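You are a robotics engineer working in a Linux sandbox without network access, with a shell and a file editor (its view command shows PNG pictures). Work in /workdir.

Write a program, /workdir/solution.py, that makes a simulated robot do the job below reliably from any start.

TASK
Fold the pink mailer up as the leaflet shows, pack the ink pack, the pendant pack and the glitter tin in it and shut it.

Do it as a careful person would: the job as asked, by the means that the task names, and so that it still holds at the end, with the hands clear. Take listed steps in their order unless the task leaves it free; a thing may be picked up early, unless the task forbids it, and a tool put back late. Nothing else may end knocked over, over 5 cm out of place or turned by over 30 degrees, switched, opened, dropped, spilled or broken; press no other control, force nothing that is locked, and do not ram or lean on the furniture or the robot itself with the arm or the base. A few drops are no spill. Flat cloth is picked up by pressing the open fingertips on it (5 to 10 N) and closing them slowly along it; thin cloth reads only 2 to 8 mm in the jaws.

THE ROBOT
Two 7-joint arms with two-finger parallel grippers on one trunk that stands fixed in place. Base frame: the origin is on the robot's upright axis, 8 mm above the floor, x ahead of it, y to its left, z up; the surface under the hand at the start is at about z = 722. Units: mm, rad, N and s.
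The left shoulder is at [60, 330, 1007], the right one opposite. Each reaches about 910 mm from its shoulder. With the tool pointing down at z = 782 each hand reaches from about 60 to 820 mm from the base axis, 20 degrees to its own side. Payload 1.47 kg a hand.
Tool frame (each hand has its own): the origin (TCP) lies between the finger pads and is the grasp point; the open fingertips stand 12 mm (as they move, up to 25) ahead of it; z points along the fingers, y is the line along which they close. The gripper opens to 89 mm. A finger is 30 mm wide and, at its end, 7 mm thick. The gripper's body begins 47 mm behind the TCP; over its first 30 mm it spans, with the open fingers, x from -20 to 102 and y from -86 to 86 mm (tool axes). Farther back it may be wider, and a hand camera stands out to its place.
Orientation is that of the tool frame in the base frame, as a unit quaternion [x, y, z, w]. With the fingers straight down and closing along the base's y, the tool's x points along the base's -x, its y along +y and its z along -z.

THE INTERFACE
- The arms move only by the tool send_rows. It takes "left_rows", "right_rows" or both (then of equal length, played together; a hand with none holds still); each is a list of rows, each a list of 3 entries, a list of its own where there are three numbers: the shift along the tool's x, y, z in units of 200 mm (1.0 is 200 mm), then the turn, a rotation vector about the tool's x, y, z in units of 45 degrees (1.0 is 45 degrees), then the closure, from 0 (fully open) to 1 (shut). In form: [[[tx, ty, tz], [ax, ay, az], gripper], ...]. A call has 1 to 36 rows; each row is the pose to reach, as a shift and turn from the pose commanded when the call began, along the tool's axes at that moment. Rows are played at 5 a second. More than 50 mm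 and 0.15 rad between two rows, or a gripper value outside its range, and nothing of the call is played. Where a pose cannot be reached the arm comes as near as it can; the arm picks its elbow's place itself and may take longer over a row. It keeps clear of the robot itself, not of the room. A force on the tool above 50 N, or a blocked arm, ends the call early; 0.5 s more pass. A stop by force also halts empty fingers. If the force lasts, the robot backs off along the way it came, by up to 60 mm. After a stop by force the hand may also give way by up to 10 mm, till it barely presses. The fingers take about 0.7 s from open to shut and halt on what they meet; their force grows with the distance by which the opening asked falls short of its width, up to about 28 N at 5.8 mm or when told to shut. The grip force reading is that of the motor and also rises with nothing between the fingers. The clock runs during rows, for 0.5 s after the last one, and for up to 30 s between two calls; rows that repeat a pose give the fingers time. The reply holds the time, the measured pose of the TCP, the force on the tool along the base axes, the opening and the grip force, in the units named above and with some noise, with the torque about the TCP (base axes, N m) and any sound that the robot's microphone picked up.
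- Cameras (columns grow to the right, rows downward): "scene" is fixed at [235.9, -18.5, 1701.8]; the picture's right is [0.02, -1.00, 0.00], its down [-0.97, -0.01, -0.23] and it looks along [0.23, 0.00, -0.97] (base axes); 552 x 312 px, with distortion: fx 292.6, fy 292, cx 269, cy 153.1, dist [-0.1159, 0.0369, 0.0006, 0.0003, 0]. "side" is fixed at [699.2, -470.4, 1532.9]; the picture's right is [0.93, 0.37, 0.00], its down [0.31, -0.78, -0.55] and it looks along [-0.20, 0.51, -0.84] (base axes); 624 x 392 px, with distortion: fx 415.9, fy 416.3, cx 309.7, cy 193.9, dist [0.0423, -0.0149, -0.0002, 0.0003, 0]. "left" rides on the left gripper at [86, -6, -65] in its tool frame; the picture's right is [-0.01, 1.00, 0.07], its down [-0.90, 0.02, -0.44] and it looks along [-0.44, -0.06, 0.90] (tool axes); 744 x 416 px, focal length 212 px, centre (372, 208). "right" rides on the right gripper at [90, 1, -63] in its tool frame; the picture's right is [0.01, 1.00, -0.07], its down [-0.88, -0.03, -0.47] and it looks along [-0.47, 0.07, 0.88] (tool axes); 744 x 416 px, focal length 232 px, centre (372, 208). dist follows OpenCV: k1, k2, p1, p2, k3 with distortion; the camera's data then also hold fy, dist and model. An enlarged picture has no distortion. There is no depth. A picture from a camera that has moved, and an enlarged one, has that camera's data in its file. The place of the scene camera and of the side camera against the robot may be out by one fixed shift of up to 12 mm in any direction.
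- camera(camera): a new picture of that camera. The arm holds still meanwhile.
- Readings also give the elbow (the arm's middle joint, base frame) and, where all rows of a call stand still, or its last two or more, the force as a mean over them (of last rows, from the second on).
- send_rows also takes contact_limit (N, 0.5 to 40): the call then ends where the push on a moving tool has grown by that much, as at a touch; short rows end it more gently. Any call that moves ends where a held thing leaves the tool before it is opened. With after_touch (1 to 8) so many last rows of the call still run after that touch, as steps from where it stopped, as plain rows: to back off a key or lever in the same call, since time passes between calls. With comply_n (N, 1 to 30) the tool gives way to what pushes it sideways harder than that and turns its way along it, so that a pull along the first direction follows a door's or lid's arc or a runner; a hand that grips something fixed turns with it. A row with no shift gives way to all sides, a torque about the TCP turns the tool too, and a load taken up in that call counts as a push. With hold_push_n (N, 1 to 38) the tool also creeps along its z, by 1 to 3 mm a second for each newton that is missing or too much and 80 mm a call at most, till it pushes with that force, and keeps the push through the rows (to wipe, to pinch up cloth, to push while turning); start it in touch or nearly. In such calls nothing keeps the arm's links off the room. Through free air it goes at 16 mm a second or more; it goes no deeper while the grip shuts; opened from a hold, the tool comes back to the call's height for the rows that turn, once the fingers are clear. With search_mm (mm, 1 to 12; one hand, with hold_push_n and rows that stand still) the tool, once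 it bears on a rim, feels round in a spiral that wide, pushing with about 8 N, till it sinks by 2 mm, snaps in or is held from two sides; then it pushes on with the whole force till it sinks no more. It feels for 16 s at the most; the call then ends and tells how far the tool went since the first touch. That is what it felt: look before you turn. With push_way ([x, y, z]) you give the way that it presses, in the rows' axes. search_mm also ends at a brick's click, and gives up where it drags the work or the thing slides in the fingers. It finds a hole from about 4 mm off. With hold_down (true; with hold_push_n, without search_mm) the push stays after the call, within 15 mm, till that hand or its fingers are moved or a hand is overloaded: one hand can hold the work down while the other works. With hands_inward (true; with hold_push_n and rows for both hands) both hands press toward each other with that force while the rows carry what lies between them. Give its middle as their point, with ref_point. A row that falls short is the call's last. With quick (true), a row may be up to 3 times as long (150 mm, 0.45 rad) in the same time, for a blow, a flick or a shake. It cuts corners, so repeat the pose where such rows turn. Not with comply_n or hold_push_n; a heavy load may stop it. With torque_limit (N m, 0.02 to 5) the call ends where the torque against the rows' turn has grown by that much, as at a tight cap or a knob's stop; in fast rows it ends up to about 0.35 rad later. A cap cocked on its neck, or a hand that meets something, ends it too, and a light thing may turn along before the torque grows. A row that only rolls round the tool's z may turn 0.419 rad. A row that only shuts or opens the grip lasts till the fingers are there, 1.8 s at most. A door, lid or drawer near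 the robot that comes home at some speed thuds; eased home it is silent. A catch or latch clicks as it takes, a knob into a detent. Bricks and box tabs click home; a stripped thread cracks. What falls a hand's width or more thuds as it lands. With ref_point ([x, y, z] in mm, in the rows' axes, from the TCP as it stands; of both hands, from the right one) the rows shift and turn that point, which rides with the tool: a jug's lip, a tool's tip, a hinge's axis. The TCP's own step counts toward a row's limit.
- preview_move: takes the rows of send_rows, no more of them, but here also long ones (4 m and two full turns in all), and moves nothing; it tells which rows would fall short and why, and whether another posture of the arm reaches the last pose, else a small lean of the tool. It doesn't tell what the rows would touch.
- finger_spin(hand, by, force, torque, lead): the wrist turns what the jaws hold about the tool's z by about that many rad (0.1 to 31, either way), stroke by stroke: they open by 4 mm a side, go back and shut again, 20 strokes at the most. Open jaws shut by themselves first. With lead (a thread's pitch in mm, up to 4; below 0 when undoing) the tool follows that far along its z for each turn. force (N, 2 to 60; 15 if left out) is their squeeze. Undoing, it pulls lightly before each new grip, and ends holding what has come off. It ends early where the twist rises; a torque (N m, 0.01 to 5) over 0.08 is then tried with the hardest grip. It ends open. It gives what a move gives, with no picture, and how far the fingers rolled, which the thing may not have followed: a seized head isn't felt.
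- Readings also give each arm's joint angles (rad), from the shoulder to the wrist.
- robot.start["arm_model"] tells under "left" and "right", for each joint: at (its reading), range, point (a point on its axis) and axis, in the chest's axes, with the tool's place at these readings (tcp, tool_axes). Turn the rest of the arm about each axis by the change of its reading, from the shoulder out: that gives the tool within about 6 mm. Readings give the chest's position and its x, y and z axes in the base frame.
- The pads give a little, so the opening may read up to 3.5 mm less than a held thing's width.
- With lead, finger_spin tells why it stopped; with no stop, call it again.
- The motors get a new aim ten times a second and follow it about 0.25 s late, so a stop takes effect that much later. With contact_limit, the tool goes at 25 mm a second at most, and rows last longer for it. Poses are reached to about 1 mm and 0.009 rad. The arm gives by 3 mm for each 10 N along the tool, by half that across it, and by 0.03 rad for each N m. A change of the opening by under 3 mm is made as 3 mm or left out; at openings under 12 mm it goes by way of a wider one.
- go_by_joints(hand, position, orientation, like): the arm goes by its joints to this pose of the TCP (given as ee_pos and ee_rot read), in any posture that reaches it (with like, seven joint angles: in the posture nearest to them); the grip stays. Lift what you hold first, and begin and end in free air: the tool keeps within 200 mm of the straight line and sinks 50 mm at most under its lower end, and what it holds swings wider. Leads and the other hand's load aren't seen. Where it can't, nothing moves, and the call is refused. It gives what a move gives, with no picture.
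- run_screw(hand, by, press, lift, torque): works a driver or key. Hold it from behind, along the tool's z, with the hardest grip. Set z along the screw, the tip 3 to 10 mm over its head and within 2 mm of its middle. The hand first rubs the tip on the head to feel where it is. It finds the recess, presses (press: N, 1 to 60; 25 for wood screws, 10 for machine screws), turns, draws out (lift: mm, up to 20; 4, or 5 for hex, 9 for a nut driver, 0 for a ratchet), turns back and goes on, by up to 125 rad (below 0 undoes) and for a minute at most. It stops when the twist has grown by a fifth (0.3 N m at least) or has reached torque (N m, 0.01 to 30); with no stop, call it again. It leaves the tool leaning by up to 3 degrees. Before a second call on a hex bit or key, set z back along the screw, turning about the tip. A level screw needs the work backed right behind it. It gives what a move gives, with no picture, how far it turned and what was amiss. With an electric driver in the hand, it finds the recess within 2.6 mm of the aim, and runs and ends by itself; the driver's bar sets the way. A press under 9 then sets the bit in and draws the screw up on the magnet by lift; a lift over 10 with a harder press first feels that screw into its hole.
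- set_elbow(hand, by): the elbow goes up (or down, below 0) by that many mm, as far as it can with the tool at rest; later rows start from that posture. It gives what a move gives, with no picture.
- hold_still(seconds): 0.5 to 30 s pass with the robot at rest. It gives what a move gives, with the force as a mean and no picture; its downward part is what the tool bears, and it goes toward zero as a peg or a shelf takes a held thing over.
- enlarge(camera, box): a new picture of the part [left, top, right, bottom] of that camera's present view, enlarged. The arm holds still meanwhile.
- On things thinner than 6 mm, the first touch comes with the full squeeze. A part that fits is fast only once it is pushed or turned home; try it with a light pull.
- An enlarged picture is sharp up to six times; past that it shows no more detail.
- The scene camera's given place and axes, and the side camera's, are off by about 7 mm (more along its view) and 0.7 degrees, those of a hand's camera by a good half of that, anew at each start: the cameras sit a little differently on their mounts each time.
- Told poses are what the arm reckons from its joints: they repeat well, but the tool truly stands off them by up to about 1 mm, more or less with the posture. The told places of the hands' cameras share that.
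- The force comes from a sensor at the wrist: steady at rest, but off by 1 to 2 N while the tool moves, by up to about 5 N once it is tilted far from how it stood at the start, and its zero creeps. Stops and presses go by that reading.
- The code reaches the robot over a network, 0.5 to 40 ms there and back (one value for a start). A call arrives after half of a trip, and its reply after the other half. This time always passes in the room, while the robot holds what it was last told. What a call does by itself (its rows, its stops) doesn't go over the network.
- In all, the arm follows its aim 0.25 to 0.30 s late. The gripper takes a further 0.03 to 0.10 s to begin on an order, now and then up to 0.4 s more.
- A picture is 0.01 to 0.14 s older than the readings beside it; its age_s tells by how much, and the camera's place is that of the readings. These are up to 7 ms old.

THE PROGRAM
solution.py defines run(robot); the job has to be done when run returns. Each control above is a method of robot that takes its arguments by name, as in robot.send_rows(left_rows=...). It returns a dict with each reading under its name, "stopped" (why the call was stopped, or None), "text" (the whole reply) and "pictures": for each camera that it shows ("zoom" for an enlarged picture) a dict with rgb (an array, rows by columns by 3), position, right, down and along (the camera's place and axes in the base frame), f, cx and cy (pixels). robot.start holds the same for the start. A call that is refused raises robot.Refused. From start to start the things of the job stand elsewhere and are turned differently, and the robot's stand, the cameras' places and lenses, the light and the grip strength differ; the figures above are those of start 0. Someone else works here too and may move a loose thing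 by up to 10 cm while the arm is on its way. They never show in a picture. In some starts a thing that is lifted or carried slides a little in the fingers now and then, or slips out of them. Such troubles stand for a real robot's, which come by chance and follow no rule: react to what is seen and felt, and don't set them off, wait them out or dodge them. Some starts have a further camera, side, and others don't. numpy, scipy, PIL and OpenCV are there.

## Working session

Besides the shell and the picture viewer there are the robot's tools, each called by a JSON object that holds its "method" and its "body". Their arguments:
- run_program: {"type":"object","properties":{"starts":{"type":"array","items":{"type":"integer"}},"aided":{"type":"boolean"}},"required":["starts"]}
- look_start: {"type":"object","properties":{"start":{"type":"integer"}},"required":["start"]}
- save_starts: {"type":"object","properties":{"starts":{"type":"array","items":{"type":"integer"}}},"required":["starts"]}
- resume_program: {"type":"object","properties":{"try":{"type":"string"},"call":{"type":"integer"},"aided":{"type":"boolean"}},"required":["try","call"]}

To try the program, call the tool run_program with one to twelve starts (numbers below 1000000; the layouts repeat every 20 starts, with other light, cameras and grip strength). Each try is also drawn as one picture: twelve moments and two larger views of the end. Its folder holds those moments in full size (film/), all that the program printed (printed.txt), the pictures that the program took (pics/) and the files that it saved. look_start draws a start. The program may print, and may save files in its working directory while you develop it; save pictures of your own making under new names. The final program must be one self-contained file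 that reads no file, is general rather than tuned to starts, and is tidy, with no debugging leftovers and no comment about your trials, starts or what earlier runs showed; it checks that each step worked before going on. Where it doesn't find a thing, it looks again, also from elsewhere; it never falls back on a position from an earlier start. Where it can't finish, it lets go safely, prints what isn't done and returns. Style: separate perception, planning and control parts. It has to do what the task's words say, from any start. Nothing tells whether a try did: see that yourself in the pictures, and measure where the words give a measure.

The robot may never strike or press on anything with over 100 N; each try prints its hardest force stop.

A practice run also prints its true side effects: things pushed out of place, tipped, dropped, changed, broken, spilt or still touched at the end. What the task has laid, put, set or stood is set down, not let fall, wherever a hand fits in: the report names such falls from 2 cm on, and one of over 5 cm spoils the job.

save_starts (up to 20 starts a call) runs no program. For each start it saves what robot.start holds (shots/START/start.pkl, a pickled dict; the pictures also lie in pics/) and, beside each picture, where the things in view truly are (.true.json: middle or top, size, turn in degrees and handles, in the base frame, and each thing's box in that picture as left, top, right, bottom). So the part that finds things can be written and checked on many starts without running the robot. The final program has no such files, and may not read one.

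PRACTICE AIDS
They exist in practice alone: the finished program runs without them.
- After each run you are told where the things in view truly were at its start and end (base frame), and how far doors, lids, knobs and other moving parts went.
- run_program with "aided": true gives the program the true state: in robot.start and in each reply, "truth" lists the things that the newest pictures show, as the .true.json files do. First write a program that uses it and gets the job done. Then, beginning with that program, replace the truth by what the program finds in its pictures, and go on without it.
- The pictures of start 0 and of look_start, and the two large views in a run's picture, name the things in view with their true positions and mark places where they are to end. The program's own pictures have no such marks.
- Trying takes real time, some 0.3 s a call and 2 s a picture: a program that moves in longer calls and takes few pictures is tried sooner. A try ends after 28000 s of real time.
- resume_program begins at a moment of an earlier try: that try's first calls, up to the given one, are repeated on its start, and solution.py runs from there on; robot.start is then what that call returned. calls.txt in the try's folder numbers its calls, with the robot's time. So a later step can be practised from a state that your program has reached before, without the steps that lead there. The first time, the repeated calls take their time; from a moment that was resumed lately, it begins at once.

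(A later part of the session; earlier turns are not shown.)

```bash
cd /workdir && cat dev/xlib.py
```

```text
import numpy as np, json, pickle
from scipy.spatial.transform import Rotation as Rot
A=lambda *a: np.array(a,float)
rad=np.radians
def rot(axis,deg): 
    axis=np.array(axis,float); return Rot.from_rotvec(axis/np.linalg.norm(axis)*rad(deg)).as_matrix()
def frame(z,x):
    z=np.array(z,float); z/=np.linalg.norm(z); x=np.array(x,float); x=x-z*(x@z); x/=np.linalg.norm(x)
    return np.c_[x,np.cross(z,x),z]
LOG=open('log.txt','w')
def log(*a): print(*a,file=LOG,flush=True)
np.set_printoptions(precision=1,suppress=True,linewidth=200)
f1=lambda v: ','.join('%.1f'%a for a in v)
sh=lambda n: ''.join(w[0] for w in n.split()).upper()
OT={'left':'right','right':'left'}
class X:
    def __init__(s,robot):
        s.r=robot; s.last=robot.start; s.cmd={}; s.g={}; s.n=0
        s.O=np.zeros(3); s.B=np.eye(3); s.T={'pink mailer':s.M0}; s.setbox()
        for h in('left','right'):
            s.sync(h); s.g[h]=float(np.clip(1-s.last[h+'_finger_gap']/89,0,1))
            if s.g[h]>.93: s.g[h]=1.
        s.tr(robot.start)
    def tr(s,r):
        for t in r.get('truth') or []: s.T[t['name'].replace('pink mailer ','')]=t
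    def setbox(s):
        t=s.T['pink mailer']; s.O=A(*t['centre'][:2],s.Z0); s.B=rot([0,0,1],t['yaw']+90)
    def meas(s,h): return A(*s.last[h+'_ee_pos']),Rot.from_quat(s.last[h+'_ee_rot']).as_matrix()
    def sync(s,h): s.cmd[h]=s.meas(h)
    def W(s,p,R): return s.O+s.B@p, s.B@R
    def L(s,p,R): return s.B.T@(p-s.O), s.B.T@R
    def tip(s,h,cmd=False):
        p,R=s.L(*(s.cmd[h] if cmd else s.meas(h))); return p+R[:,2]*25,R
    def call(s,name,**k):
        r=getattr(s.r,name)(**k); s.n+=1
        if 'left_ee_pos' in r: s.last=r
        s.tr(r); return r
    def rep(s,h,tag=''):
        r=s.last; extra=[l for l in r['text'].split('\n') if not l.startswith(('time_s','left_','right_','chest','stopped in','left joints allow','right joints allow'))]
        st=(r['stopped'] or ''); st='T' if 'as much as was asked' in st else st[:110]
        e=s.tip(h)[0]-s.tip(h,1)[0]
        if tag or extra or len(st)>1 or abs(e).max()>8: log(f"#{s.n} {tag} {h[0]}",f1(s.tip(h)[0]),*(['e',f1(e)] if abs(e).max()>1.3 else []),'F',f1(s.F(h)),*(['gap',r[h+'_finger_gap']] if .5<r[h+'_finger_gap']<88 else []),*(['oF',f1(s.F(OT[h]))] if abs(s.F(OT[h])).max()>2 else []),st,' '.join(extra)[:160])
    def dense(s,h,wps,step,astep):
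        p,R=s.cmd[h]; g=s.g[h]; out=[]
        for w in wps:
            R1=w[1] if len(w)>1 and w[1] is not None else s.B.T@R
            p1,R1=s.W(A(*w[0])-R1[:,2]*25,R1); g1=w[2] if len(w)>2 else g
            rv=Rot.from_matrix(R.T@R1).as_rotvec()
            t0,t1=p+R[:,2]*25,p1+R1[:,2]*25
            n=max(1,int(np.ceil(max(np.linalg.norm(p1-p)/step,np.linalg.norm(rv)/astep))))
            for i in range(1,n+1):
                Ri=R@Rot.from_rotvec(rv*i/n).as_matrix()
                out.append((t0+(t1-t0)*i/n-Ri[:,2]*25,Ri,g+(g1-g)*i/n))
            p,R,g=p1,R1,g1
        return out
    def move(s,**k):
        r=s.move1(**k)
        if 'held thing left' in (r['stopped'] or ''): r=s.move1(**{a:(b[-1:] if a in OT else b) for a,b in k.items()})
        return r
    def move1(s,step=30,astep=.13,tag='',**k):
        D={h:s.dense(h,k.pop(h),step,astep) for h in('left','right') if h in k}
        n=max(map(len,D.values()))
        for h in D: D[h]+=[D[h][-1]]*(n-len(D[h]))
        for i in range(0,n,36):
            a={}
            for h,d in D.items():
                p0,R0=s.cmd[h]
                a[h+'_rows']=[[(R0.T@(p-p0)/200).tolist(),(Rot.from_matrix(R0.T@R).as_rotvec()/rad(45)).tolist(),float(g)] for p,R,g in d[i:i+36]]
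            r=s.call('send_rows',**a,**k)
            for h,d in D.items():
                e=d[i:i+36][-1]; s.g[h]=e[2]
                if r['stopped'] or 'out of reach' in r['text'] or 'hold_push_n' in k or 'comply_n' in k: s.sync(h)
                else: s.cmd[h]=e[:2]
            if r['stopped'] or 'out of reach' in r['text']: break
        for h in D: s.rep(h,tag)
        return r
    def go(s,h,*wps,**k): return s.move(**{h:list(wps)},**k)
    def jump(s,h,tip,R,like=None):
        p,Rw=s.W(A(*tip)-R[:,2]*25,R)
        k={'like':like} if like is not None else {}
        s.call('go_by_joints',hand=h,position=p.tolist(),orientation=Rot.from_matrix(Rw).as_quat().tolist(),**k)
        s.cmd[h]=(p,Rw); s.rep(h); log('   q',h,f1(s.last[h+'_joint angles']))
    def look(s,cam='scene',at=(40,0,30),size=330,tag=''):
        c=s.cams[cam]; d=s.O+s.B@A(*at)-A(*c['position']); z=d@A(*c['along'])
        x=c['cx']+c['f']*(d@A(*c['right']))/z; y=c['cy']+c['f']*(d@A(*c['down']))/z; w=c['f']*size/z
        r=s.call('enlarge',camera=cam,box=[int(max(0,x-w)),int(max(0,y-w*.6)),int(x+w),int(min(2*c['cy']-8,y+w*.6))])
        s.state(r,tag); return r
    def state(s,r,tag=''):
        t=s.T['pink mailer']
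        log(f'#{s.n} LOOK {tag}',t['centre'],t['yaw'],t['tilt'],*sorted(f"{sh(t['name'][12:])}={t['now']:.0f}" for t in r.get('truth') or [] if abs(t.get('now',0))>.5))

    def touch(s,h,to,lim=3,tag='touch'):
        return s.go(h,(to,),step=2,contact_limit=lim,tag=tag)
    def F(s,h): return s.B.T@A(*s.last[h+'_wrist_force'])
def DN(deg): return frame([0,0,-1],[np.cos(rad(deg)),np.sin(rad(deg)),0])
def catch(x,h,p,d,need=6,far=14):
    """tip from p along d on the table till the edge pushes back; returns the command"""
    p=A(*p); d=A(*d)
    for k in np.arange(2,far,1.5):
        x.go(h,(p+d*k,),step=1); F=x.F(h)
        if F[2]<5: p[2]-=.5
        if -F@d>need+.5*max(0,F[2]): break
    x.rep(h,'caught'); return x.tip(h)[0],x.tip(h,1)[0]
def hold(x,h,p,n=30,bias=(0,0,0)):
    x.go(h,([p[0],p[1],15],None,1),([p[0],p[1],5],None,1))
    x.go(h,*[([p[0],p[1],5],)]*3,hold_push_n=n,hold_down=True,tag='hold')
    for i in range(2):
        d=(x.F(h)-A(*bias))*A(1,1,0)/5
        R=x.tip(h)[1]
        x.call('send_rows',**{h+'_rows':[[(R.T@d/200*k).tolist(),[0,0,0],1] for k in(.5,1,1)]},hold_push_n=n,hold_down=True); x.sync(h); x.rep(h,'hold')
def hold2(x,h,p,R,g=0,n=32,bias=(0,0,0)):
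    zt=-13 if g==0 else 0; yy=50 if g==0 else 6
    c=np.array([R@A(a,b,zt) for a in(-15,15) for b in(-yy,yy)]); c=c[c[:,2]<c[:,2].min()+1].mean(0)
    x.go(h,(A(p[0],p[1],25)-c,R,g),(A(p[0],p[1],4)-c,R,g))
    k=dict(hold_push_n=n,hold_down=True,push_way=(R.T@A(0,0,-1)).tolist())
    x.go(h,*[(A(p[0],p[1],4)-c,)]*3,**k)
    d=(x.F(h)-A(*bias))*A(1,1,0)/2
    x.call('send_rows',**{h+'_rows':[[(R.T@d/200*i).tolist(),[0,0,0],g] for i in(.5,1,1)]},**k); x.sync(h); x.rep(h,'hold')
def walk(x,h,e,d,r,side,top=50):
    """e: edge point, d: inward, r: flap length, side: direction of the second (lower) finger"""
    e=A(*e); d=A(*d); side=A(*side); Z=A(0,0,1); R0=frame(-Z,-d)
    def pose(f,s,w,tilt,yaw):
        R=rot(np.cross(-side,d),yaw)@rot(np.cross(Z,side),tilt)@R0
        c=R0.T@(d*15.5+side*f*47.5+Z*13)
        return (e+side*f*47.5+d*s+Z*w-R@c,R,0)
    x.go(h,pose(-1,-4,25,-2,4),pose(-1,-4,4,-2,4)); x.go(h,pose(-1,-4,-2,-2,4),step=2)
    p0=pose(-1,-4,-2.5,-2,4)[0]
    m,c=catch(x,h,p0,d,7,18); s0=(m-p0)@d-4; pre=(c-m)@d; log('s0 pre',s0,pre)
    sag=lambda w: r-np.sqrt(r*r-w*w)
    x.go(h,*[pose(-1,s0+pre+sag(w),w,-2+w*.7,4) for w in(0,3,6,9,12)],step=1.5,tag='up')
    x.go(h,pose(-1,s0+pre+sag(12),12,6.4,0),pose(1,s0+pre+sag(12),1.4,6.4,-3),step=2,astep=.03,tag='over')
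    x.go(h,pose(1,s0+pre+sag(14),3,0,-3),pose(1,s0+pre+sag(14),3,0,0),step=2,astep=.03,tag='both')
    for a in range(20,top+1,10):
        w=r*np.sin(rad(a)); x.go(h,pose(1,s0+pre*.5+sag(w),w-11,0,0),step=3,tag=f'a{a}')

def unhold(x,h,up=20):
    x.go(h,(x.tip(h)[0]+A(0,0,up),),step=10); x.sync(h)
SG={'left':1,'right':-1}
def LEAN(h,az,out=0,fwd=0):
    s=SG[h]; return rot([0,1,0],-fwd)@rot([1,0,0],-s*out)@DN(s*az)
def gripfront(x,h,a=75,v=45):
    s=SG[h]; R=LEAN(h,90,20); u=-71.4-52*np.cos(rad(a))
    x.go(h,([u,s*(v+25),105],R,.5),([u,s*v,38],))
    x.go(h,([-73,s*v,38],None,.8),([-71.4,s*v,38],None,1),([-71.4,s*v,38],None,1),([-71.4,s*v,38],None,1),([-71.4,s*v,36],),tag='grip')
def earpose(h,back,a,phi,r,hh,R):
    s=SG[h]; k=1 if back else -1
    eh=A(k*np.cos(rad(a)),0,np.sin(rad(a))); ei=A(-k*np.sin(rad(a)),0,np.cos(rad(a))); eo=A(0,s,0)
    c,sn=np.cos(rad(phi)),np.sin(rad(phi)); n=sn*eo-c*ei
    off=max(abs(n@R[:,0])*15.5+abs(n@R[:,1])*6,abs(n@R[:,0])*8+abs(n@R[:,1])*13+10*(n@R[:,2]))+1.5
    return (A(k*71.4,s*110,1.5)+hh*eh+r*(c*eo+sn*ei)+n*off,R,1)
def backear(x,h,top=170):
    s=SG[h]; I=np.interp
    w=[earpose(h,1,I(p,[40,100],[85,68]),p,42,I(p,[0,90,150],[24,20,14]),LEAN(h,90,I(p,[60,120],[40,12]),I(p,[20,70],[0,12]))) for p in range(0,top+1,10)]
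    x.go(h,([125,s*230,110],w[0][1],1),([125,s*152,26],))
    x.go(h,*w[:5],step=12,tag='e40'); x.look('scene',(40,s*110,40),130)
    x.go(h,*w[5:10],step=12,tag='e90'); x.look('scene',(40,s*110,40),130)
    x.go(h,*w[10:],step=12,tag='etop'); x.look('side',(40,s*110,40),130)
    x.go(h,*w[:6:-1],step=12); x.go(h,(w[7][0]-w[7][1][:,2]*90,))
def frontear(x,h,top=170):
    s=SG[h]; I=np.interp
    w=[earpose(h,0,90,p,40,35,LEAN(h,90,10)) for p in range(-30,top+1,10)]
    x.go(h,(w[0][0]+A(0,10,65),w[0][1],1),w[0])
    x.go(h,*w,step=12,tag='ftop'); x.look('side',(-40,s*110,40),130)
    x.go(h,*w[:9:-1],step=12); x.go(h,(w[10][0]+A(0,20,80),))
def ztip(g): return 25-54.4+np.sqrt(55**2-(g/2-8.5)**2)
def handlook(x,h,box=(152,100,592,375)):
    x.state(x.call('enlarge',camera=h,box=list(box)))
def tiltbox(x,h,deg,lift,v=45):
    s=SG[h]; T=rot([1,0,0],-s*deg); c=A(0,s*113,0)
    x.go(h,(c+T@(A(-71.4,s*v,36)-c)+A(0,0,lift),T@LEAN(h,90,20),1),step=4,astep=.02,tag='tilt')
def flappose(h,a,r=128,u=-25):
    s=SG[h]; R=LEAN(h,0,42,18); n=A(0,s*np.sin(rad(a)),-np.cos(rad(a)))
    p=A(u,s*(113.3+r*np.cos(rad(a))),1.5+r*np.sin(rad(a)))+n*(1.5+max(0,(141-r)*np.tan(rad(48-a))))
    p=p+R[:,2]*10+R[:,1]*13*np.sign(R[:,1]@n)
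    return (p-R[:,2]*max(0,(11-p[2])/-R[2,2]),R,1)
def rollpose(h,d,u=-25):
    s=SG[h]; I=np.interp; r=I(d,[20,80],[52,35]); lean=I(d,[60,90,180],[42,35,0]); t=rad(d)
    V=113.3-6.6*np.sin(t/2)-r*np.sin(t)+1.5*np.cos(t); w=69.6+6.6*np.cos(t/2)+r*np.cos(t)+1.5*np.sin(t)
    R=LEAN(h,0,lean,18); g=(114.8+I(d,[90,120,180],[9,2,2])-V)/np.cos(rad(lean)) if d>=80 else I(d,[0,50,80],[0,55,60])
    y=R[:,1]*np.sign(R[1,1]*s); n=A(0,s*np.cos(t),np.sin(t))
    p=A(u,s*V,w)+n*max(0,6*(y@n))+n*15*abs(R[:,0]@n)
    return (p+y*g/2+R[:,2]*(25-ztip(g)),R,1-g/89)

def earhold(x,h,n=12):
    s=SG[h]; R=LEAN(h,90)
    P=lambda u,w,g: ([u,s*112,w-(25-ztip(g))],R,1-g/89)
    x.go(h,P(-10,110,89),P(0,80,89)); x.go(h,P(0,75,89),P(0,71,87),P(0,68,80),P(0,65,73),P(0,63,66),P(0,62,66),step=1.5,tag='ears')
    x.go(h,*[P(0,62,66)]*3,hold_push_n=n,hold_down=True,tag='hold')
def apose(h,V,w,g,lean,u=-25,fwd=18):
    s=SG[h]; R=LEAN(h,0,lean,fwd); y=R[:,1]*np.sign(R[1,1]*s)
    return (A(u,s*V,w+15*abs(R[2,0]))+y*g/2+R[:,2]*(25-ztip(g)),R,1-g/89)
def roll2(h,d,u=-22):
    I=np.interp; t=rad(d); a=rad(min(95,max(d/2,d-14))); r=I(d,[90,150],[50,56]); lean=I(d,[40,90,130],[42,25,0])
    V=113.3-6.6*np.sin(a)-r*np.sin(t)+1.5*np.cos(t); w=69.6+6.6*np.cos(a)+r*np.cos(t)+1.5*np.sin(t)
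    k=max(0,6*np.cos(t+rad(lean))); V+=k*np.cos(t); w+=k*np.sin(t)
    g=(114.8+I(d,[85,110,180],[8,1,0])-V)/np.cos(rad(lean)) if d>=70 else I(d,[0,50,70],[0,65,72])
    return apose(h,V,w,g,lean,u)
def wallpose(h,g=9.6,w=26,u=-3,fwd=27,cg=None,deg=0,lift=0):
    s=SG[h]; T=rot([1,0,0],-s*deg); c=A(0,s*114,0)
    return (c+T@(A(u,s*110,w)-c)+A(0,0,lift),T@LEAN(h,0,0,fwd),1-g/89 if cg is None else cg)
def wingpose(h,phi,l=66,r=44):
    s=SG[h]; I=np.interp; c,sn=np.cos(rad(phi)),np.sin(rad(phi)); n=A(c,s*sn,0); er=A(-sn,s*c,0)
    R=LEAN(h,90,I(phi,[0,90,170],[45,40,10]),I(phi,[0,60,120,170],[-12,0,15,25]))
    off=max(abs(n@R[:,0])*15.5+abs(n@R[:,1])*6,abs(n@R[:,0])*8+abs(n@R[:,1])*13+10*(n@R[:,2]))+1.5
    return (A(75,s*102.3,69.5+l)+r*er+n*off,R,1)
def sidefork(h,b,g,th=92,r=36):
    s=SG[h]; K=A(73.8-140*np.cos(rad(th)),s*72,69.5+140*np.sin(rad(th))); e=A(-np.cos(rad(th-b)),0,np.sin(rad(th-b)))
    return (K+r*e,frame([0,-s,0],e),g)
def forkpose(h,b,g,out=0,th=92,r=30):
    s=SG[h]; K=A(73.8-140*np.cos(rad(th)),0,69.5+140*np.sin(rad(th))); T=rot([0,1,0],th-90-b); R=T@LEAN(h,90,75)
    return (K+T@A(0,s*68,r)-R[:,2]*out,R,g)
def wingpose(h,phi,l=62,r=42):
    s=SG[h]; I=np.interp; c,sn=np.cos(rad(phi)),np.sin(rad(phi)); n=A(c,s*sn,0); er=A(-sn,s*c,0)
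    R=LEAN(h,90,58,I(phi,[0,50],[-20,0]))
    off=max(abs(n@R[:,0])*15.5+abs(n@R[:,1])*6,abs(n@R[:,0])*8+abs(n@R[:,1])*13+10*(n@R[:,2]))+1.5
    return (A(75-I(phi,[0,20,90],[0,10,0]),s*102.3,69.5+l)+r*er+n*off,R,1)
def pinchpose(h,v,g,l=70):
    return (A(78-g/2,SG[h]*v,69.5+l),LEAN(h,90,58),1-g/89)
def lidT(th,w):
    T=rot([0,1,0],th-91.5); H=A(73.2,0,69.5); return (H+T@(A(*w[0])-H),T@w[1],*w[2:])
def veepose(h,th,b,g,tilt,r=32,v=0,out=15):
    K=A(73.2-140*np.cos(rad(th)),SG[h]*v,69.5+140*np.sin(rad(th))); a=rad(th-b)
    p=K+r*A(-np.cos(a),0,np.sin(a))+1.5*A(np.sin(a),0,np.cos(a)); R=LEAN(h,90,out,tilt); y=R[:,1]*np.sign(R[0,1])
    return (p+y*g/2+R[:,2]*(25-ztip(g))+rot([0,1,0],-tilt)@A(0,0,15*np.sin(rad(out))),R,1-g/89)
def toppose(h,th,a,g,tilt,v=0,out=15,dz=0):
    t=rad(th); p=A(73.2-(140-a)*np.cos(t)+1.5*np.sin(t),SG[h]*v,69.5+(140-a)*np.sin(t)+1.5*np.cos(t)+dz); R=LEAN(h,90,out,tilt); y=R[:,1]*np.sign(R[0,1])
    return (p-y*g/2+R[:,2]*(25-ztip(g))+rot([0,1,0],-tilt)@A(0,0,15*np.sin(rad(out))),R,1-g/89)
def pinchpose(h,v,g,l=84,lean=68):
    return (A(76.5-g/2,SG[h]*v,69.5+l),LEAN(h,90,lean),1-g/89)
def pinchpose(h,v,g,l=86,lean=68):
    return (A(74.3+(3 if g>30 else 0)-g/2,SG[h]*v,69.5+l),LEAN(h,90,lean),1-g/89)
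def lidT(th,w):
    T=rot([0,1,0],th-91); H=A(71.8,0,69.5); return (H+T@(A(*w[0])-H),T@w[1],*w[2:])
```

```bash
cd /workdir && for i in 5 6 8 9 10 11 13 14 16 17 18 19 20 21 22 23; do echo "=== e$i"; cat dev/e$i.py; done
```

```text
=== e5
def run(robot):
    x=X(robot); x.setbox()
    RL=rot([1,0,0],-22)@DN(90)
    x.jump('left',[0,80,200],RL,like=[1.15,-.3,-.6,2.0,-.2,1.3,2.4])
    x.go('right',([-150,-100,200],DN(180)))
    hold2(x,'left',[15,20],RL,bias=(4,0,0))
    def LK(t): x.look('side',(-60,0,30),170,t); return x.T['front wall']['now']
    walk(x,'right',[-139,-20,0],[1,0,0],67.6,[0,-1,0],40)
    if LK('')<5: return
    P=lambda u,w: A(u-15.5,-45,w-13)
    def force(t):
        x.call('hold_still',seconds=1); log('   F',f1(x.F('right')),f1(x.tip('right')[0]-P(0,0))); return LK(t)
    x.go('right',(P(-130,20),),(P(-143,3),),step=5); force('rel')
    if x.T['front wall']['now']<5: walk(x,'right',[-139,-20,0],[1,0,0],67.6,[0,-1,0],40)
    for top in(60,90,110,130,150):
        w=[(P(-143,3),)]+[(P(-71.4-66*np.cos(rad(b))-1.5*np.sin(rad(b)),67*np.sin(rad(b))-11),) for b in range(20,min(top,90)+1,10)]
        for b in range(100,top+1,10):
            w.append((P(-71.4-55*np.cos(rad(b))-1.5*np.sin(rad(b)),1.5+55*np.sin(rad(b))-1.5*np.cos(rad(b))),))
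        x.go('right',*(w[3:] if x.tip('right')[0][2]>0 else w),step=8); force(f'top{top}')
        x.go('right',*w[::-1],step=8)
        if force('rel')<8: return
        if top==60: x.go('left',([15,20,40],)); hold2(x,'left',[35,85],RL,1)
        if top==90:
            x.call('hold_still',seconds=15); LK('later')
    x.call('hold_still',seconds=15); LK('later')
=== e6
def run(robot):
    x=X(robot)
    def LK(t): x.look('side',(-60,0,30),190,t); x.setbox(); return x.T['front wall']['now']
    LK('')
    RL=rot([1,0,0],-22)@DN(90)
    unhold(x,'left'); hold2(x,'left',[35,60],RL,1,bias=(4,0,0))
    R=rot([0,1,0],-15)@rot([1,0,0],10)@DN(180)
    P=lambda u,w: A(u-15,-25,w-4)
    def force(t):
        x.call('hold_still',seconds=1); log('   F',f1(x.F('right')),f1(x.tip('right')[0]-P(0,0))); return LK(t)
    x.go('right',(P(-146,30),R,0),(P(-146,30),R,1),(P(-146,11),R,1))
    a=LK('')
    for top in(70,90,90,110,130,150):
        rr=lambda b: np.interp(b,[20,70],[64,52])
        w=[(P(-146,11),),(P(-134,12),)]+[(P(-71.4-rr(b)*np.cos(rad(b))-1.5*np.sin(rad(b)),1.5+rr(b)*np.sin(rad(b))-1.5*np.cos(rad(b))),) for b in range(20,top+1,10)]
        x.go('right',*w,step=8); force(f'top{top}')
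        x.go('right',*w[::-1],step=8)
        if force('rel')<8: return
        if top==110:
            x.call('hold_still',seconds=15); LK('later')
    x.call('hold_still',seconds=15); LK('later')
=== e8
def run(robot):
    x=X(robot)
    def LK(t): x.look('scene',(40,0,60),300,t); x.setbox()
    LK('')
    unhold(x,'left')
    RL=rot([0,1,0],12)@rot([1,0,0],-20)@DN(90)
    x.go('left',([108,60,40],RL,1)); hold2(x,'left',[108,60],RL,1,28)
    x.go('right',([-160,-40,160],))
    RR=rot([1,0,0],20)@DN(-90)
    x.jump('right',[-77,-70,150],RR,like=[1.15,-.3,-.6,2.0,-.2,1.3,2.4])
    LK('')
    x.go('right',([-78,-55,90],None,.55),([-75,-45,38],None,.55)); x.go('right',([-71.4,-45,38],None,.8),([-71.4,-45,38],None,1),([-71.4,-45,38],None,1),tag='grip')
    def arc(b):
        T=rot([0,1,0],b*.2)
        return (A(71.4-142.8*np.cos(rad(b)),-45,1.5+142.8*np.sin(rad(b)))+T@A(0,0,36.5),T@RR)
    for a,b in((5,30),(35,60),(65,80)):
        x.go('right',*[arc(b) for b in range(a,b+1,5)],tag=f'b{b}'); x.look('side',(40,0,60),300)
    x.go('right',*[arc(b) for b in range(75,39,-5)],tag='b40'); x.look('side',(40,0,60),300)
    unhold(x,'left'); x.go('left',([120,90,100],),([120,280,160],))
    x.go('right',*[arc(b) for b in range(35,-1,-5)],tag='b0')
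    x.go('right',([-73,-45,38],None,.6),([-75,-45,38],),([-78,-60,110],)); LK('creased'); x.look('side',(40,0,60),300)
=== e9
def run(robot):
    x=X(robot)
    def LK(t): x.look('scene',(20,0,60),300,t); x.setbox()
    LK('')
    RR=rot([1,0,0],25)@DN(-90)
    x.go('right',([-60,-100,130],),([0,-215,110],RR,0)); hold2(x,'right',[0,-215],RR,0,20)
    LK('')
    a=27
    RL=rot([1,0,0],-35)@DN(90)
    def P(th,r,dv=0): 
        return (A(71.4+r*np.cos(rad(th))+7,125+dv,r*np.sin(rad(th))),RL,1)
    p=P(a,200)[0]
    x.go('left',([p[0]+15,200,p[2]+50],RL,1),([p[0]+15,150,p[2]-30],),([p[0]+10,115,p[2]-30],)); LK('')
    w=[P(th,np.interp(th,[30,60,90],[170,160,155]),np.interp(th,[30,90],[-15,-15])) for th in range(int(a),150,4)]
    for i in range(0,len(w),6):
        x.go('left',*w[i:i+6],tag='sweep'); x.look('scene',(20,0,60),300)
    x.go('left',*[P(th,155,-15) for th in range(144,56,-6)]); x.go('left',(x.tip('left')[0]+A(0,110,20),)); LK('done')
=== e10
def run(robot):
    x=X(robot)
    def LK(t): x.look('scene',(60,0,60),200,t); x.setbox()
    LK('')
    def P(th):
        f=lambda a,b: np.interp(th,[100,128],[a,b])
        r=f(155,58); R=rot([0,1,0],f(0,15))@rot([1,0,0],-f(35,10))@DN(90)
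        n=A(np.sin(rad(th)),0,-np.cos(rad(th)))
        off=abs(n@R[:,0])*15+abs(n@R[:,1])*6+1.5
        return (A(71.4+r*np.cos(rad(th)),f(110,40),1.5+r*np.sin(rad(th)))+n*off,R,1)
    x.go('left',(P(56)[0]+A(0,80,0),))
    for top in(150,157,163):
        w=[P(t) for t in list(range(56,top-1,4))+[top]]
        x.go('left',*w,tag='in'); x.look('scene',(60,0,30),70)
        x.go('left',*w[::-2],w[0]); LK(f'rel{top}')
    x.go('left',(x.tip('left')[0]+A(0,110,20),)); LK('done')
=== e11
def run(robot):
    x=X(robot)
    def LK(t): x.look('scene',(20,0,40),240,t); x.setbox()
    LK('')
    unhold(x,'right'); x.go('right',([0,-215,110],))
    gripfront(x,'right',71); LK('')
    backear(x,'left'); LK('')
    frontear(x,'left'); LK('')
    x.go('right',([-75,-45,38],None,.5),([-80,-45,38],),([-85,-70,105],),([0,-220,130],))
    gripfront(x,'left',71); LK('')
    backear(x,'right',160); LK('')
    frontear(x,'right',160); LK('')
=== e13
def run(robot):
    x=X(robot)
    def LK(t): x.look('scene',(0,0,40),200,t)
    LK(''); x.setbox()
    h='right'
    p=flappose(h,12)
    x.go(h,([-20,-300,120],p[1],1))
    tiltbox(x,'left',7,12)
    x.go(h,(p[0]+A(0,-35,0),),p,tag='under')
    tiltbox(x,'left',0,0); handlook(x,h)
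    x.go(h,*[flappose(h,a) for a in range(15,96,5)],step=8,tag=f'a95')
    x.go(h,*[flappose(h,a) for a in range(90,29,-10)]); LK('rel')
    x.go('left',([-73,45,38],None,.5),([-78,45,38],),([-80,70,110],)); LK(''); x.setbox()
    earhold(x,'left'); handlook(x,'left'); LK(''); x.setbox()
    x.go(h,*[flappose(h,a) for a in range(30,91,10)],tag=f'a90'); handlook(x,h)
    for a0,a1 in((10,60),(70,90),(100,120)):
        x.go(h,*[rollpose(h,a) for a in range(a0,a1+1,10)],step=3,tag=f'd{a1}'); handlook(x,h)
    LK('')
    for a0,a1 in((130,150),(160,180)):
        x.go(h,*[rollpose(h,a) for a in range(a0,a1+1,10)],step=3,astep=.03,tag=f'd{a1}'); handlook(x,h)
    LK('')
=== e14
def run(robot):
    x=X(robot)
    def LK(t): x.look('scene',(0,0,40),200,t)
    LK(''); x.setbox()
    h='right'
    earhold(x,'left'); handlook(x,'left'); LK(''); x.setbox()
    x.go(h,*[flappose(h,a) for a in range(30,91,10)],tag=f'a90'); handlook(x,h)
    for a0,a1 in((10,60),(70,90),(100,120),(130,150),(160,180)):
        x.go(h,*[rollpose(h,a) for a in range(a0,a1+1,10)],step=3,astep=.03,tag=f'd{a1}'); handlook(x,h)
    p,R,g=rollpose(h,180); p[1]=-110
    x.go(h,(p,R,1),(p,R,1),(p,R,1),tag='pinch'); handlook(x,h)
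    for d in(3,6,9,12):
        x.go(h,(p-A(0,0,d),),step=1,tag='down'); handlook(x,h)
        if x.F(h)[2]>30: break
    x.go(h,(p,R,.6),(p,R,.6),(p+A(0,0,60),)); handlook(x,h); LK('')
=== e16
def run(robot):
    x=X(robot)
    def LK(t): x.look('scene',(0,0,40),60,t)
    LK(''); x.setbox()
    h='right'; x.g['left']=1-66/89
    x.go('left',([-2,112,66-(25-ztip(66))],LEAN('left',90),1-66/89),step=2,tag='relax'); LK('')
    for a0,a1 in((70,90),(100,120),(130,150),(160,180)):
        x.go(h,*[rollpose(h,a) for a in range(a0,a1+1,10)],step=3,astep=.03,tag=f'd{a1}'); handlook(x,h)
    LK('')
    p,R,g=rollpose(h,180); p[1]=-110
    x.go(h,(p,R,1),(p,R,1),(p,R,1),tag='pinch'); handlook(x,h)
    x.go(h,(p,R,.75),(p,R,.75),(p,R,.75),tag='open'); handlook(x,h)
=== e17
def run(robot):
    x=X(robot)
    def LK(t): x.look('scene',(0,0,40),200,t)
    LK(''); x.setbox()
    h='right'
    for a0,a1 in((90,120),(125,150),(155,165),(170,175)):
        x.go(h,*[roll2(h,a) for a in range(a0,a1+1,5)],step=3,astep=.03,tag=f'd{a1}'); log(x.last[h+'_grip_force']); handlook(x,h)
    p,R,g=roll2(h,180)
    x.go(h,(p,R,1),(p,R,1),(p,R,1),tag='pinch'); handlook(x,h)
    x.go(h,(p,R,.65),(p,R,.65),(p,R,.65),tag='open'); handlook(x,h); LK('')
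=== e18
def run(robot):
    x=X(robot)
    def LK(t): x.look('scene',(0,0,40),200,t)
    LK(''); x.setbox()
    h='right'
    def P(g,w=19,u=-22,fwd=18,cg=None):
        p,R,gg=apose(h,114.8-g,w,g,0,u,fwd); return (p,R,gg if cg is None else cg)
    for i in range(5):
        x.go(h,P(20,cg=1),P(14,cg=1),P(14,cg=1),P(14,cg=1),tag='pinch'); handlook(x,h)
        if x.last[h+'_finger_gap']<11: break
        x.go(h,P(30),P(36),P(36),tag='open'); x.sync(h); handlook(x,h)
    x.go(h,P(13.5),P(13.5),tag='ease'); x.sync(h); handlook(x,h)
    x.go(h,P(13.5,19,-3,27),step=4,tag='lean')
    x.go(h,P(9.8,19,-3,27),P(9.8,19,-3,27),P(9.8,19,-3,27),tag='snug'); log(x.last[h+'_grip_force']); handlook(x,h)
    for w in(15,12,10,8,6,4,2):
        x.go(h,P(9.8,w,-3,27),step=1.5,tag=f'w{w}'); handlook(x,h)
        if x.F(h)[2]>28: break
    x.go(h,P(25,w,-3,27),P(35,30,-3,27),step=4,tag='open'); handlook(x,h); LK('')
=== e19
def run(robot):
    x=X(robot)
    def LK(t): x.look('scene',(0,0,40),240,t)
    LK(''); x.setbox()
    h='left'; o='right'
    x.g['left']=1-66/89
    x.go(h,(x.tip(h)[0]+A(0,0,50),),([-20,220,130],))
    LK(''); x.setbox()
    x.go(o,wallpose(o,35),wallpose(o,15),wallpose(o,cg=1),wallpose(o,cg=1),tag='grip')
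    LK(''); x.setbox()
    p=flappose(h,12)
    x.go(h,([-20,300,120],p[1],1)); log(f1(x.last['left_joint angles']))
    x.go(o,wallpose(o,cg=1,deg=7,lift=12),step=4,astep=.02,tag='tilt'); LK('')
    x.go(h,(p[0]+A(0,35,0),),p,tag='under')
    x.go(o,wallpose(o,cg=1),step=4,astep=.02,tag='untilt'); handlook(x,h)
    x.go(h,*[flappose(h,a) for a in range(15,91,5)],step=8,tag=f'a90'); handlook(x,h); handlook(x,o,(0,0,744,416))
    for a0,a1 in((10,60),(70,90),(100,120),(125,150),(155,165),(170,175)):
        x.go(h,*[roll2(h,a) for a in range(a0,a1+1,5)],step=3,astep=.03,tag=f'd{a1}'); log(x.last[h+'_grip_force']); handlook(x,h)
    def P(g,w=19,u=-22,fwd=18,cg=None):
        p,R,gg=apose(h,114.8-g,w,g,0,u,fwd); return (p,R,gg if cg is None else cg)
    for i in range(3):
        x.go(h,P(20,cg=1),P(12,cg=1),P(10,cg=1),P(10,cg=1),tag='pinch'); handlook(x,h)
        if x.last[h+'_finger_gap']<11: break
        x.go(h,P(30),P(36),P(36),tag='open'); x.sync(h); handlook(x,h)
=== e20
def run(robot):
    x=X(robot)
    def LK(t,c='side'): x.look(c,(40,40,130),260,t)
    LK(''); x.setbox()
    h='left'; o='right'; x.g[o]=1
    x.go(h,*[wallpose(h,13,24,-22,18)]*2,tag='ease'); x.sync(h); handlook(x,h)
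    x.go(h,wallpose(h,13),step=4,tag='lean')
    x.go(h,*[wallpose(h,10)]*3,tag='snug'); handlook(x,h)
    x.go(h,wallpose(h,10,5),step=2,contact_limit=28,tag='press'); handlook(x,h)
    x.go(h,wallpose(h,10,20),wallpose(h,35,30),wallpose(h,35,100,-20),tag='open'); LK(''); x.setbox()
    x.go(h,([0,200,200],LEAN(h,45,30,10)),forkpose(h,0,.6,70),forkpose(h,0,.6)); log(f1(x.last['left_joint angles'])); LK('')
    x.go(h,*[forkpose(h,0,.93)]*3,*[forkpose(h,b,.93) for b in range(0,61,5)],tag='b60'); LK('')
    x.go(h,*[forkpose(h,b,.93) for b in range(65,131,5)],tag='b130'); log(f1(x.last['left_joint angles'])); LK('')
    x.go(h,*[forkpose(h,b,.93) for b in range(125,64,-10)],forkpose(h,65,.6),forkpose(h,65,.6),forkpose(h,65,.6,120)); LK('flap')
    w=[wingpose(h,p) for p in range(-20,121,10)]
    x.go(h,(w[0][0]+A(0,70,20),w[0][1],1),w[0])
    x.go(h,*w[:6],step=8,tag='w30'); LK('')
    x.go(h,*w[6:10],step=8,tag='w70'); LK('')
    x.go(h,*w[10:],step=8,tag='w120'); LK('')
    x.go(h,([35,160,140],)); LK('wing')
    x.go(h,pinchpose(h,160,48),pinchpose(h,160,48),pinchpose(h,80,48),pinchpose(h,68,45),step=12,tag='in'); LK('')
    x.go(h,pinchpose(h,65,25),pinchpose(h,65,6),(*pinchpose(h,65,6)[:2],1),step=4,tag='pinch'); LK('')
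    x.go(h,pinchpose(h,68,45),step=5); x.go(h,pinchpose(h,160,55)); LK('done')
=== e21
def run(robot):
    x=X(robot)
    def LK(t,c='scene'): x.look(c,(20,0,100),200,t)
    LK(''); x.setbox()
    h='right'; o='left'; x.g[h]=1
    x.go(o,([-40,170,150],LEAN(o,90,20)))
    x.go(h,wallpose(h,35),wallpose(h,35),wallpose(h,35,100,-30),([-20,-200,150],LEAN(h,45,30,10)))
    gripfront(x,o,89); LK(''); x.setbox()
    w=[wingpose(h,p) for p in range(-20,121,10)]
    x.go(h,(w[0][0]+A(0,-70,20),w[0][1],1),w[0])
    x.go(h,*w,step=8,tag='w120'); LK('')
    x.go(h,([35,-160,140],))
    x.go(h,pinchpose(h,160,48,78),pinchpose(h,160,48,78),pinchpose(h,80,48,78),pinchpose(h,68,45,78),step=12,tag='in')
    P=(*pinchpose(h,65,7,78)[:2],1)
    x.go(h,pinchpose(h,65,25,78),P,P,step=4,tag='pinch'); LK('')
    x.go(o,([-73,45,38],None,.5),([-73,45,38],),([-80,70,110],),([-60,200,240],))
    x.go(h,*[lidT(t,P) for t in range(90,44,-5)],step=8,tag='th45'); log(f1(x.last['right_joint angles'])); LK(''); x.setbox()
    V=lambda *a: veepose(o,*a,v=10,out=5)
    x.go(o,(V(45,50,85,-16)[0]+A(0,0,50),*V(45,50,85,-16)[1:]),V(45,50,85,-16))
    x.go(o,*[V(45,b,np.interp(b,[67,110],[85,65]),-16) for b in range(60,111,10)],step=4,tag='vee'); handlook(x,o)
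    x.go(h,*[lidT(45,pinchpose(h,65,20,78))]*3,lidT(45,pinchpose(h,170,20,100)),step=10); handlook(x,o); LK('')
    x.go(o,*[V(t,110,65,29-t) for t in(40,35,29)],step=4,tag='29'); handlook(x,o)
    x.go(o,*[V(t,110,65,29-t) for t in(25,21,17)],step=4,tag='17'); handlook(x,o); LK('','side')
    T=lambda *a,**k: toppose(o,*a,v=10,out=5,**k)
    x.go(o,T(17,65,80,8),T(10,65,85,4),T(3,65,85,0),step=3,tag='3'); handlook(x,o); LK('','side')
    x.go(o,T(0,65,85,0,dz=-8),step=1.5,contact_limit=15,tag='0'); handlook(x,o)
    x.go(o,T(0,65,85,0,dz=40),step=5); handlook(x,o); x.call('hold_still',seconds=5); LK('','side')
=== e22
def run(robot):
    x=X(robot)
    def LK(t,c='scene'): x.look(c,(20,0,100),200,t)
    LK(''); x.setbox()
    h='right'; o='left'; x.g[o]=1
    x.go(h,([35,-160,140],))
    x.go(h,pinchpose(h,160,48),pinchpose(h,160,48),pinchpose(h,80,48),pinchpose(h,73,45),step=12,tag='in')
    P=(*pinchpose(h,73,8.8)[:2],1)
    x.go(h,pinchpose(h,73,25),P,P,step=4,tag='pinch'); LK('')
    x.go(o,([-73,45,38],None,.5),([-73,45,38],),([-80,70,110],),([-60,200,240],))
    x.go(h,*[lidT(t,P) for t in range(90,39,-5)],step=8,tag='th40'); log(f1(x.last['right_joint angles'])); LK('')
    V=lambda *a: veepose(o,*a,v=-10,out=10,r=36)
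    x.go(o,(V(40,50,89,-14)[0]+A(0,0,50),*V(40,50,89,-14)[1:]),V(40,50,89,-14))
    x.go(o,*[V(40,b,np.interp(b,[67,113],[89,76]),-14) for b in(60,70,80,90,100,113)],step=4,tag='vee'); handlook(x,o)
    for ts in((38,36,34,32,30,28),(26,24,22,21)):
        x.move(left=[V(t,113,76,26-t) for t in ts],right=[lidT(t,P) for t in ts],tag='both'); handlook(x,o); handlook(x,h)
    log(f1(x.last['right_joint angles']))
    x.go(h,*[lidT(21,pinchpose(h,73,14))]*3,tag='open'); x.sync(h); x.go(h,lidT(21,pinchpose(h,150,14,110)),step=10,tag='out'); handlook(x,o); handlook(x,h)
    T=lambda *a,**k: toppose(o,*a,v=-10,out=10,**k)
    x.go(o,T(20,78,84,4),T(10,72,89,2),T(3,68,89,0),step=3,tag='3'); handlook(x,o); LK('','side')
    x.go(o,T(0,68,89,0,dz=-8),step=1.5,contact_limit=15,tag='0'); handlook(x,o)
    x.go(o,T(0,68,89,0,dz=60),step=5); handlook(x,o); x.call('hold_still',seconds=5); LK('','side')
=== e23
def run(robot):
    t=[t for t in robot.start['truth'] if t['name']=='pink mailer'][0]; X.M0=t; X.Z0=t['foot_top_z'][0]
    x=X(robot); D=[]
    log({c:{k:v for k,v in p.items() if k in('dist','model','f','fy')}|{'s':p['rgb'].shape} for c,p in robot.start['pictures'].items()})
    def snap(*cams):
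        for c in cams:
            H,W=robot.start['pictures'][c]['rgb'].shape[:2]
            r=x.call('enlarge',camera=c,box=[0,0,W,H]); D.append((c,r))
    snap('left','right','scene')
    def both(ws):
        r=x.move(**{h:[([u,SG[h]*v,w],LEAN(h,az,out,fwd),0) for u,v,w,az,out,fwd in ws] for h in SG},step=45,astep=.145); log(list(r['pictures']),f1(r['left_joint angles']),f1(r['right_joint angles']))
    both([(20,200,260,-120,0,0),(20,200,250,-60,0,0),(20,200,230,0,0,20)]); snap('left','right')
    both([(0,300,230,90,10,0)]); snap('left','right','scene')
    c=D[-1][1]['pictures']['zoom']; log({k:v for k,v in c.items() if k!='rgb'},c['rgb'].shape)
    pickle.dump((robot.start,D),open('data.pkl','wb'))
```

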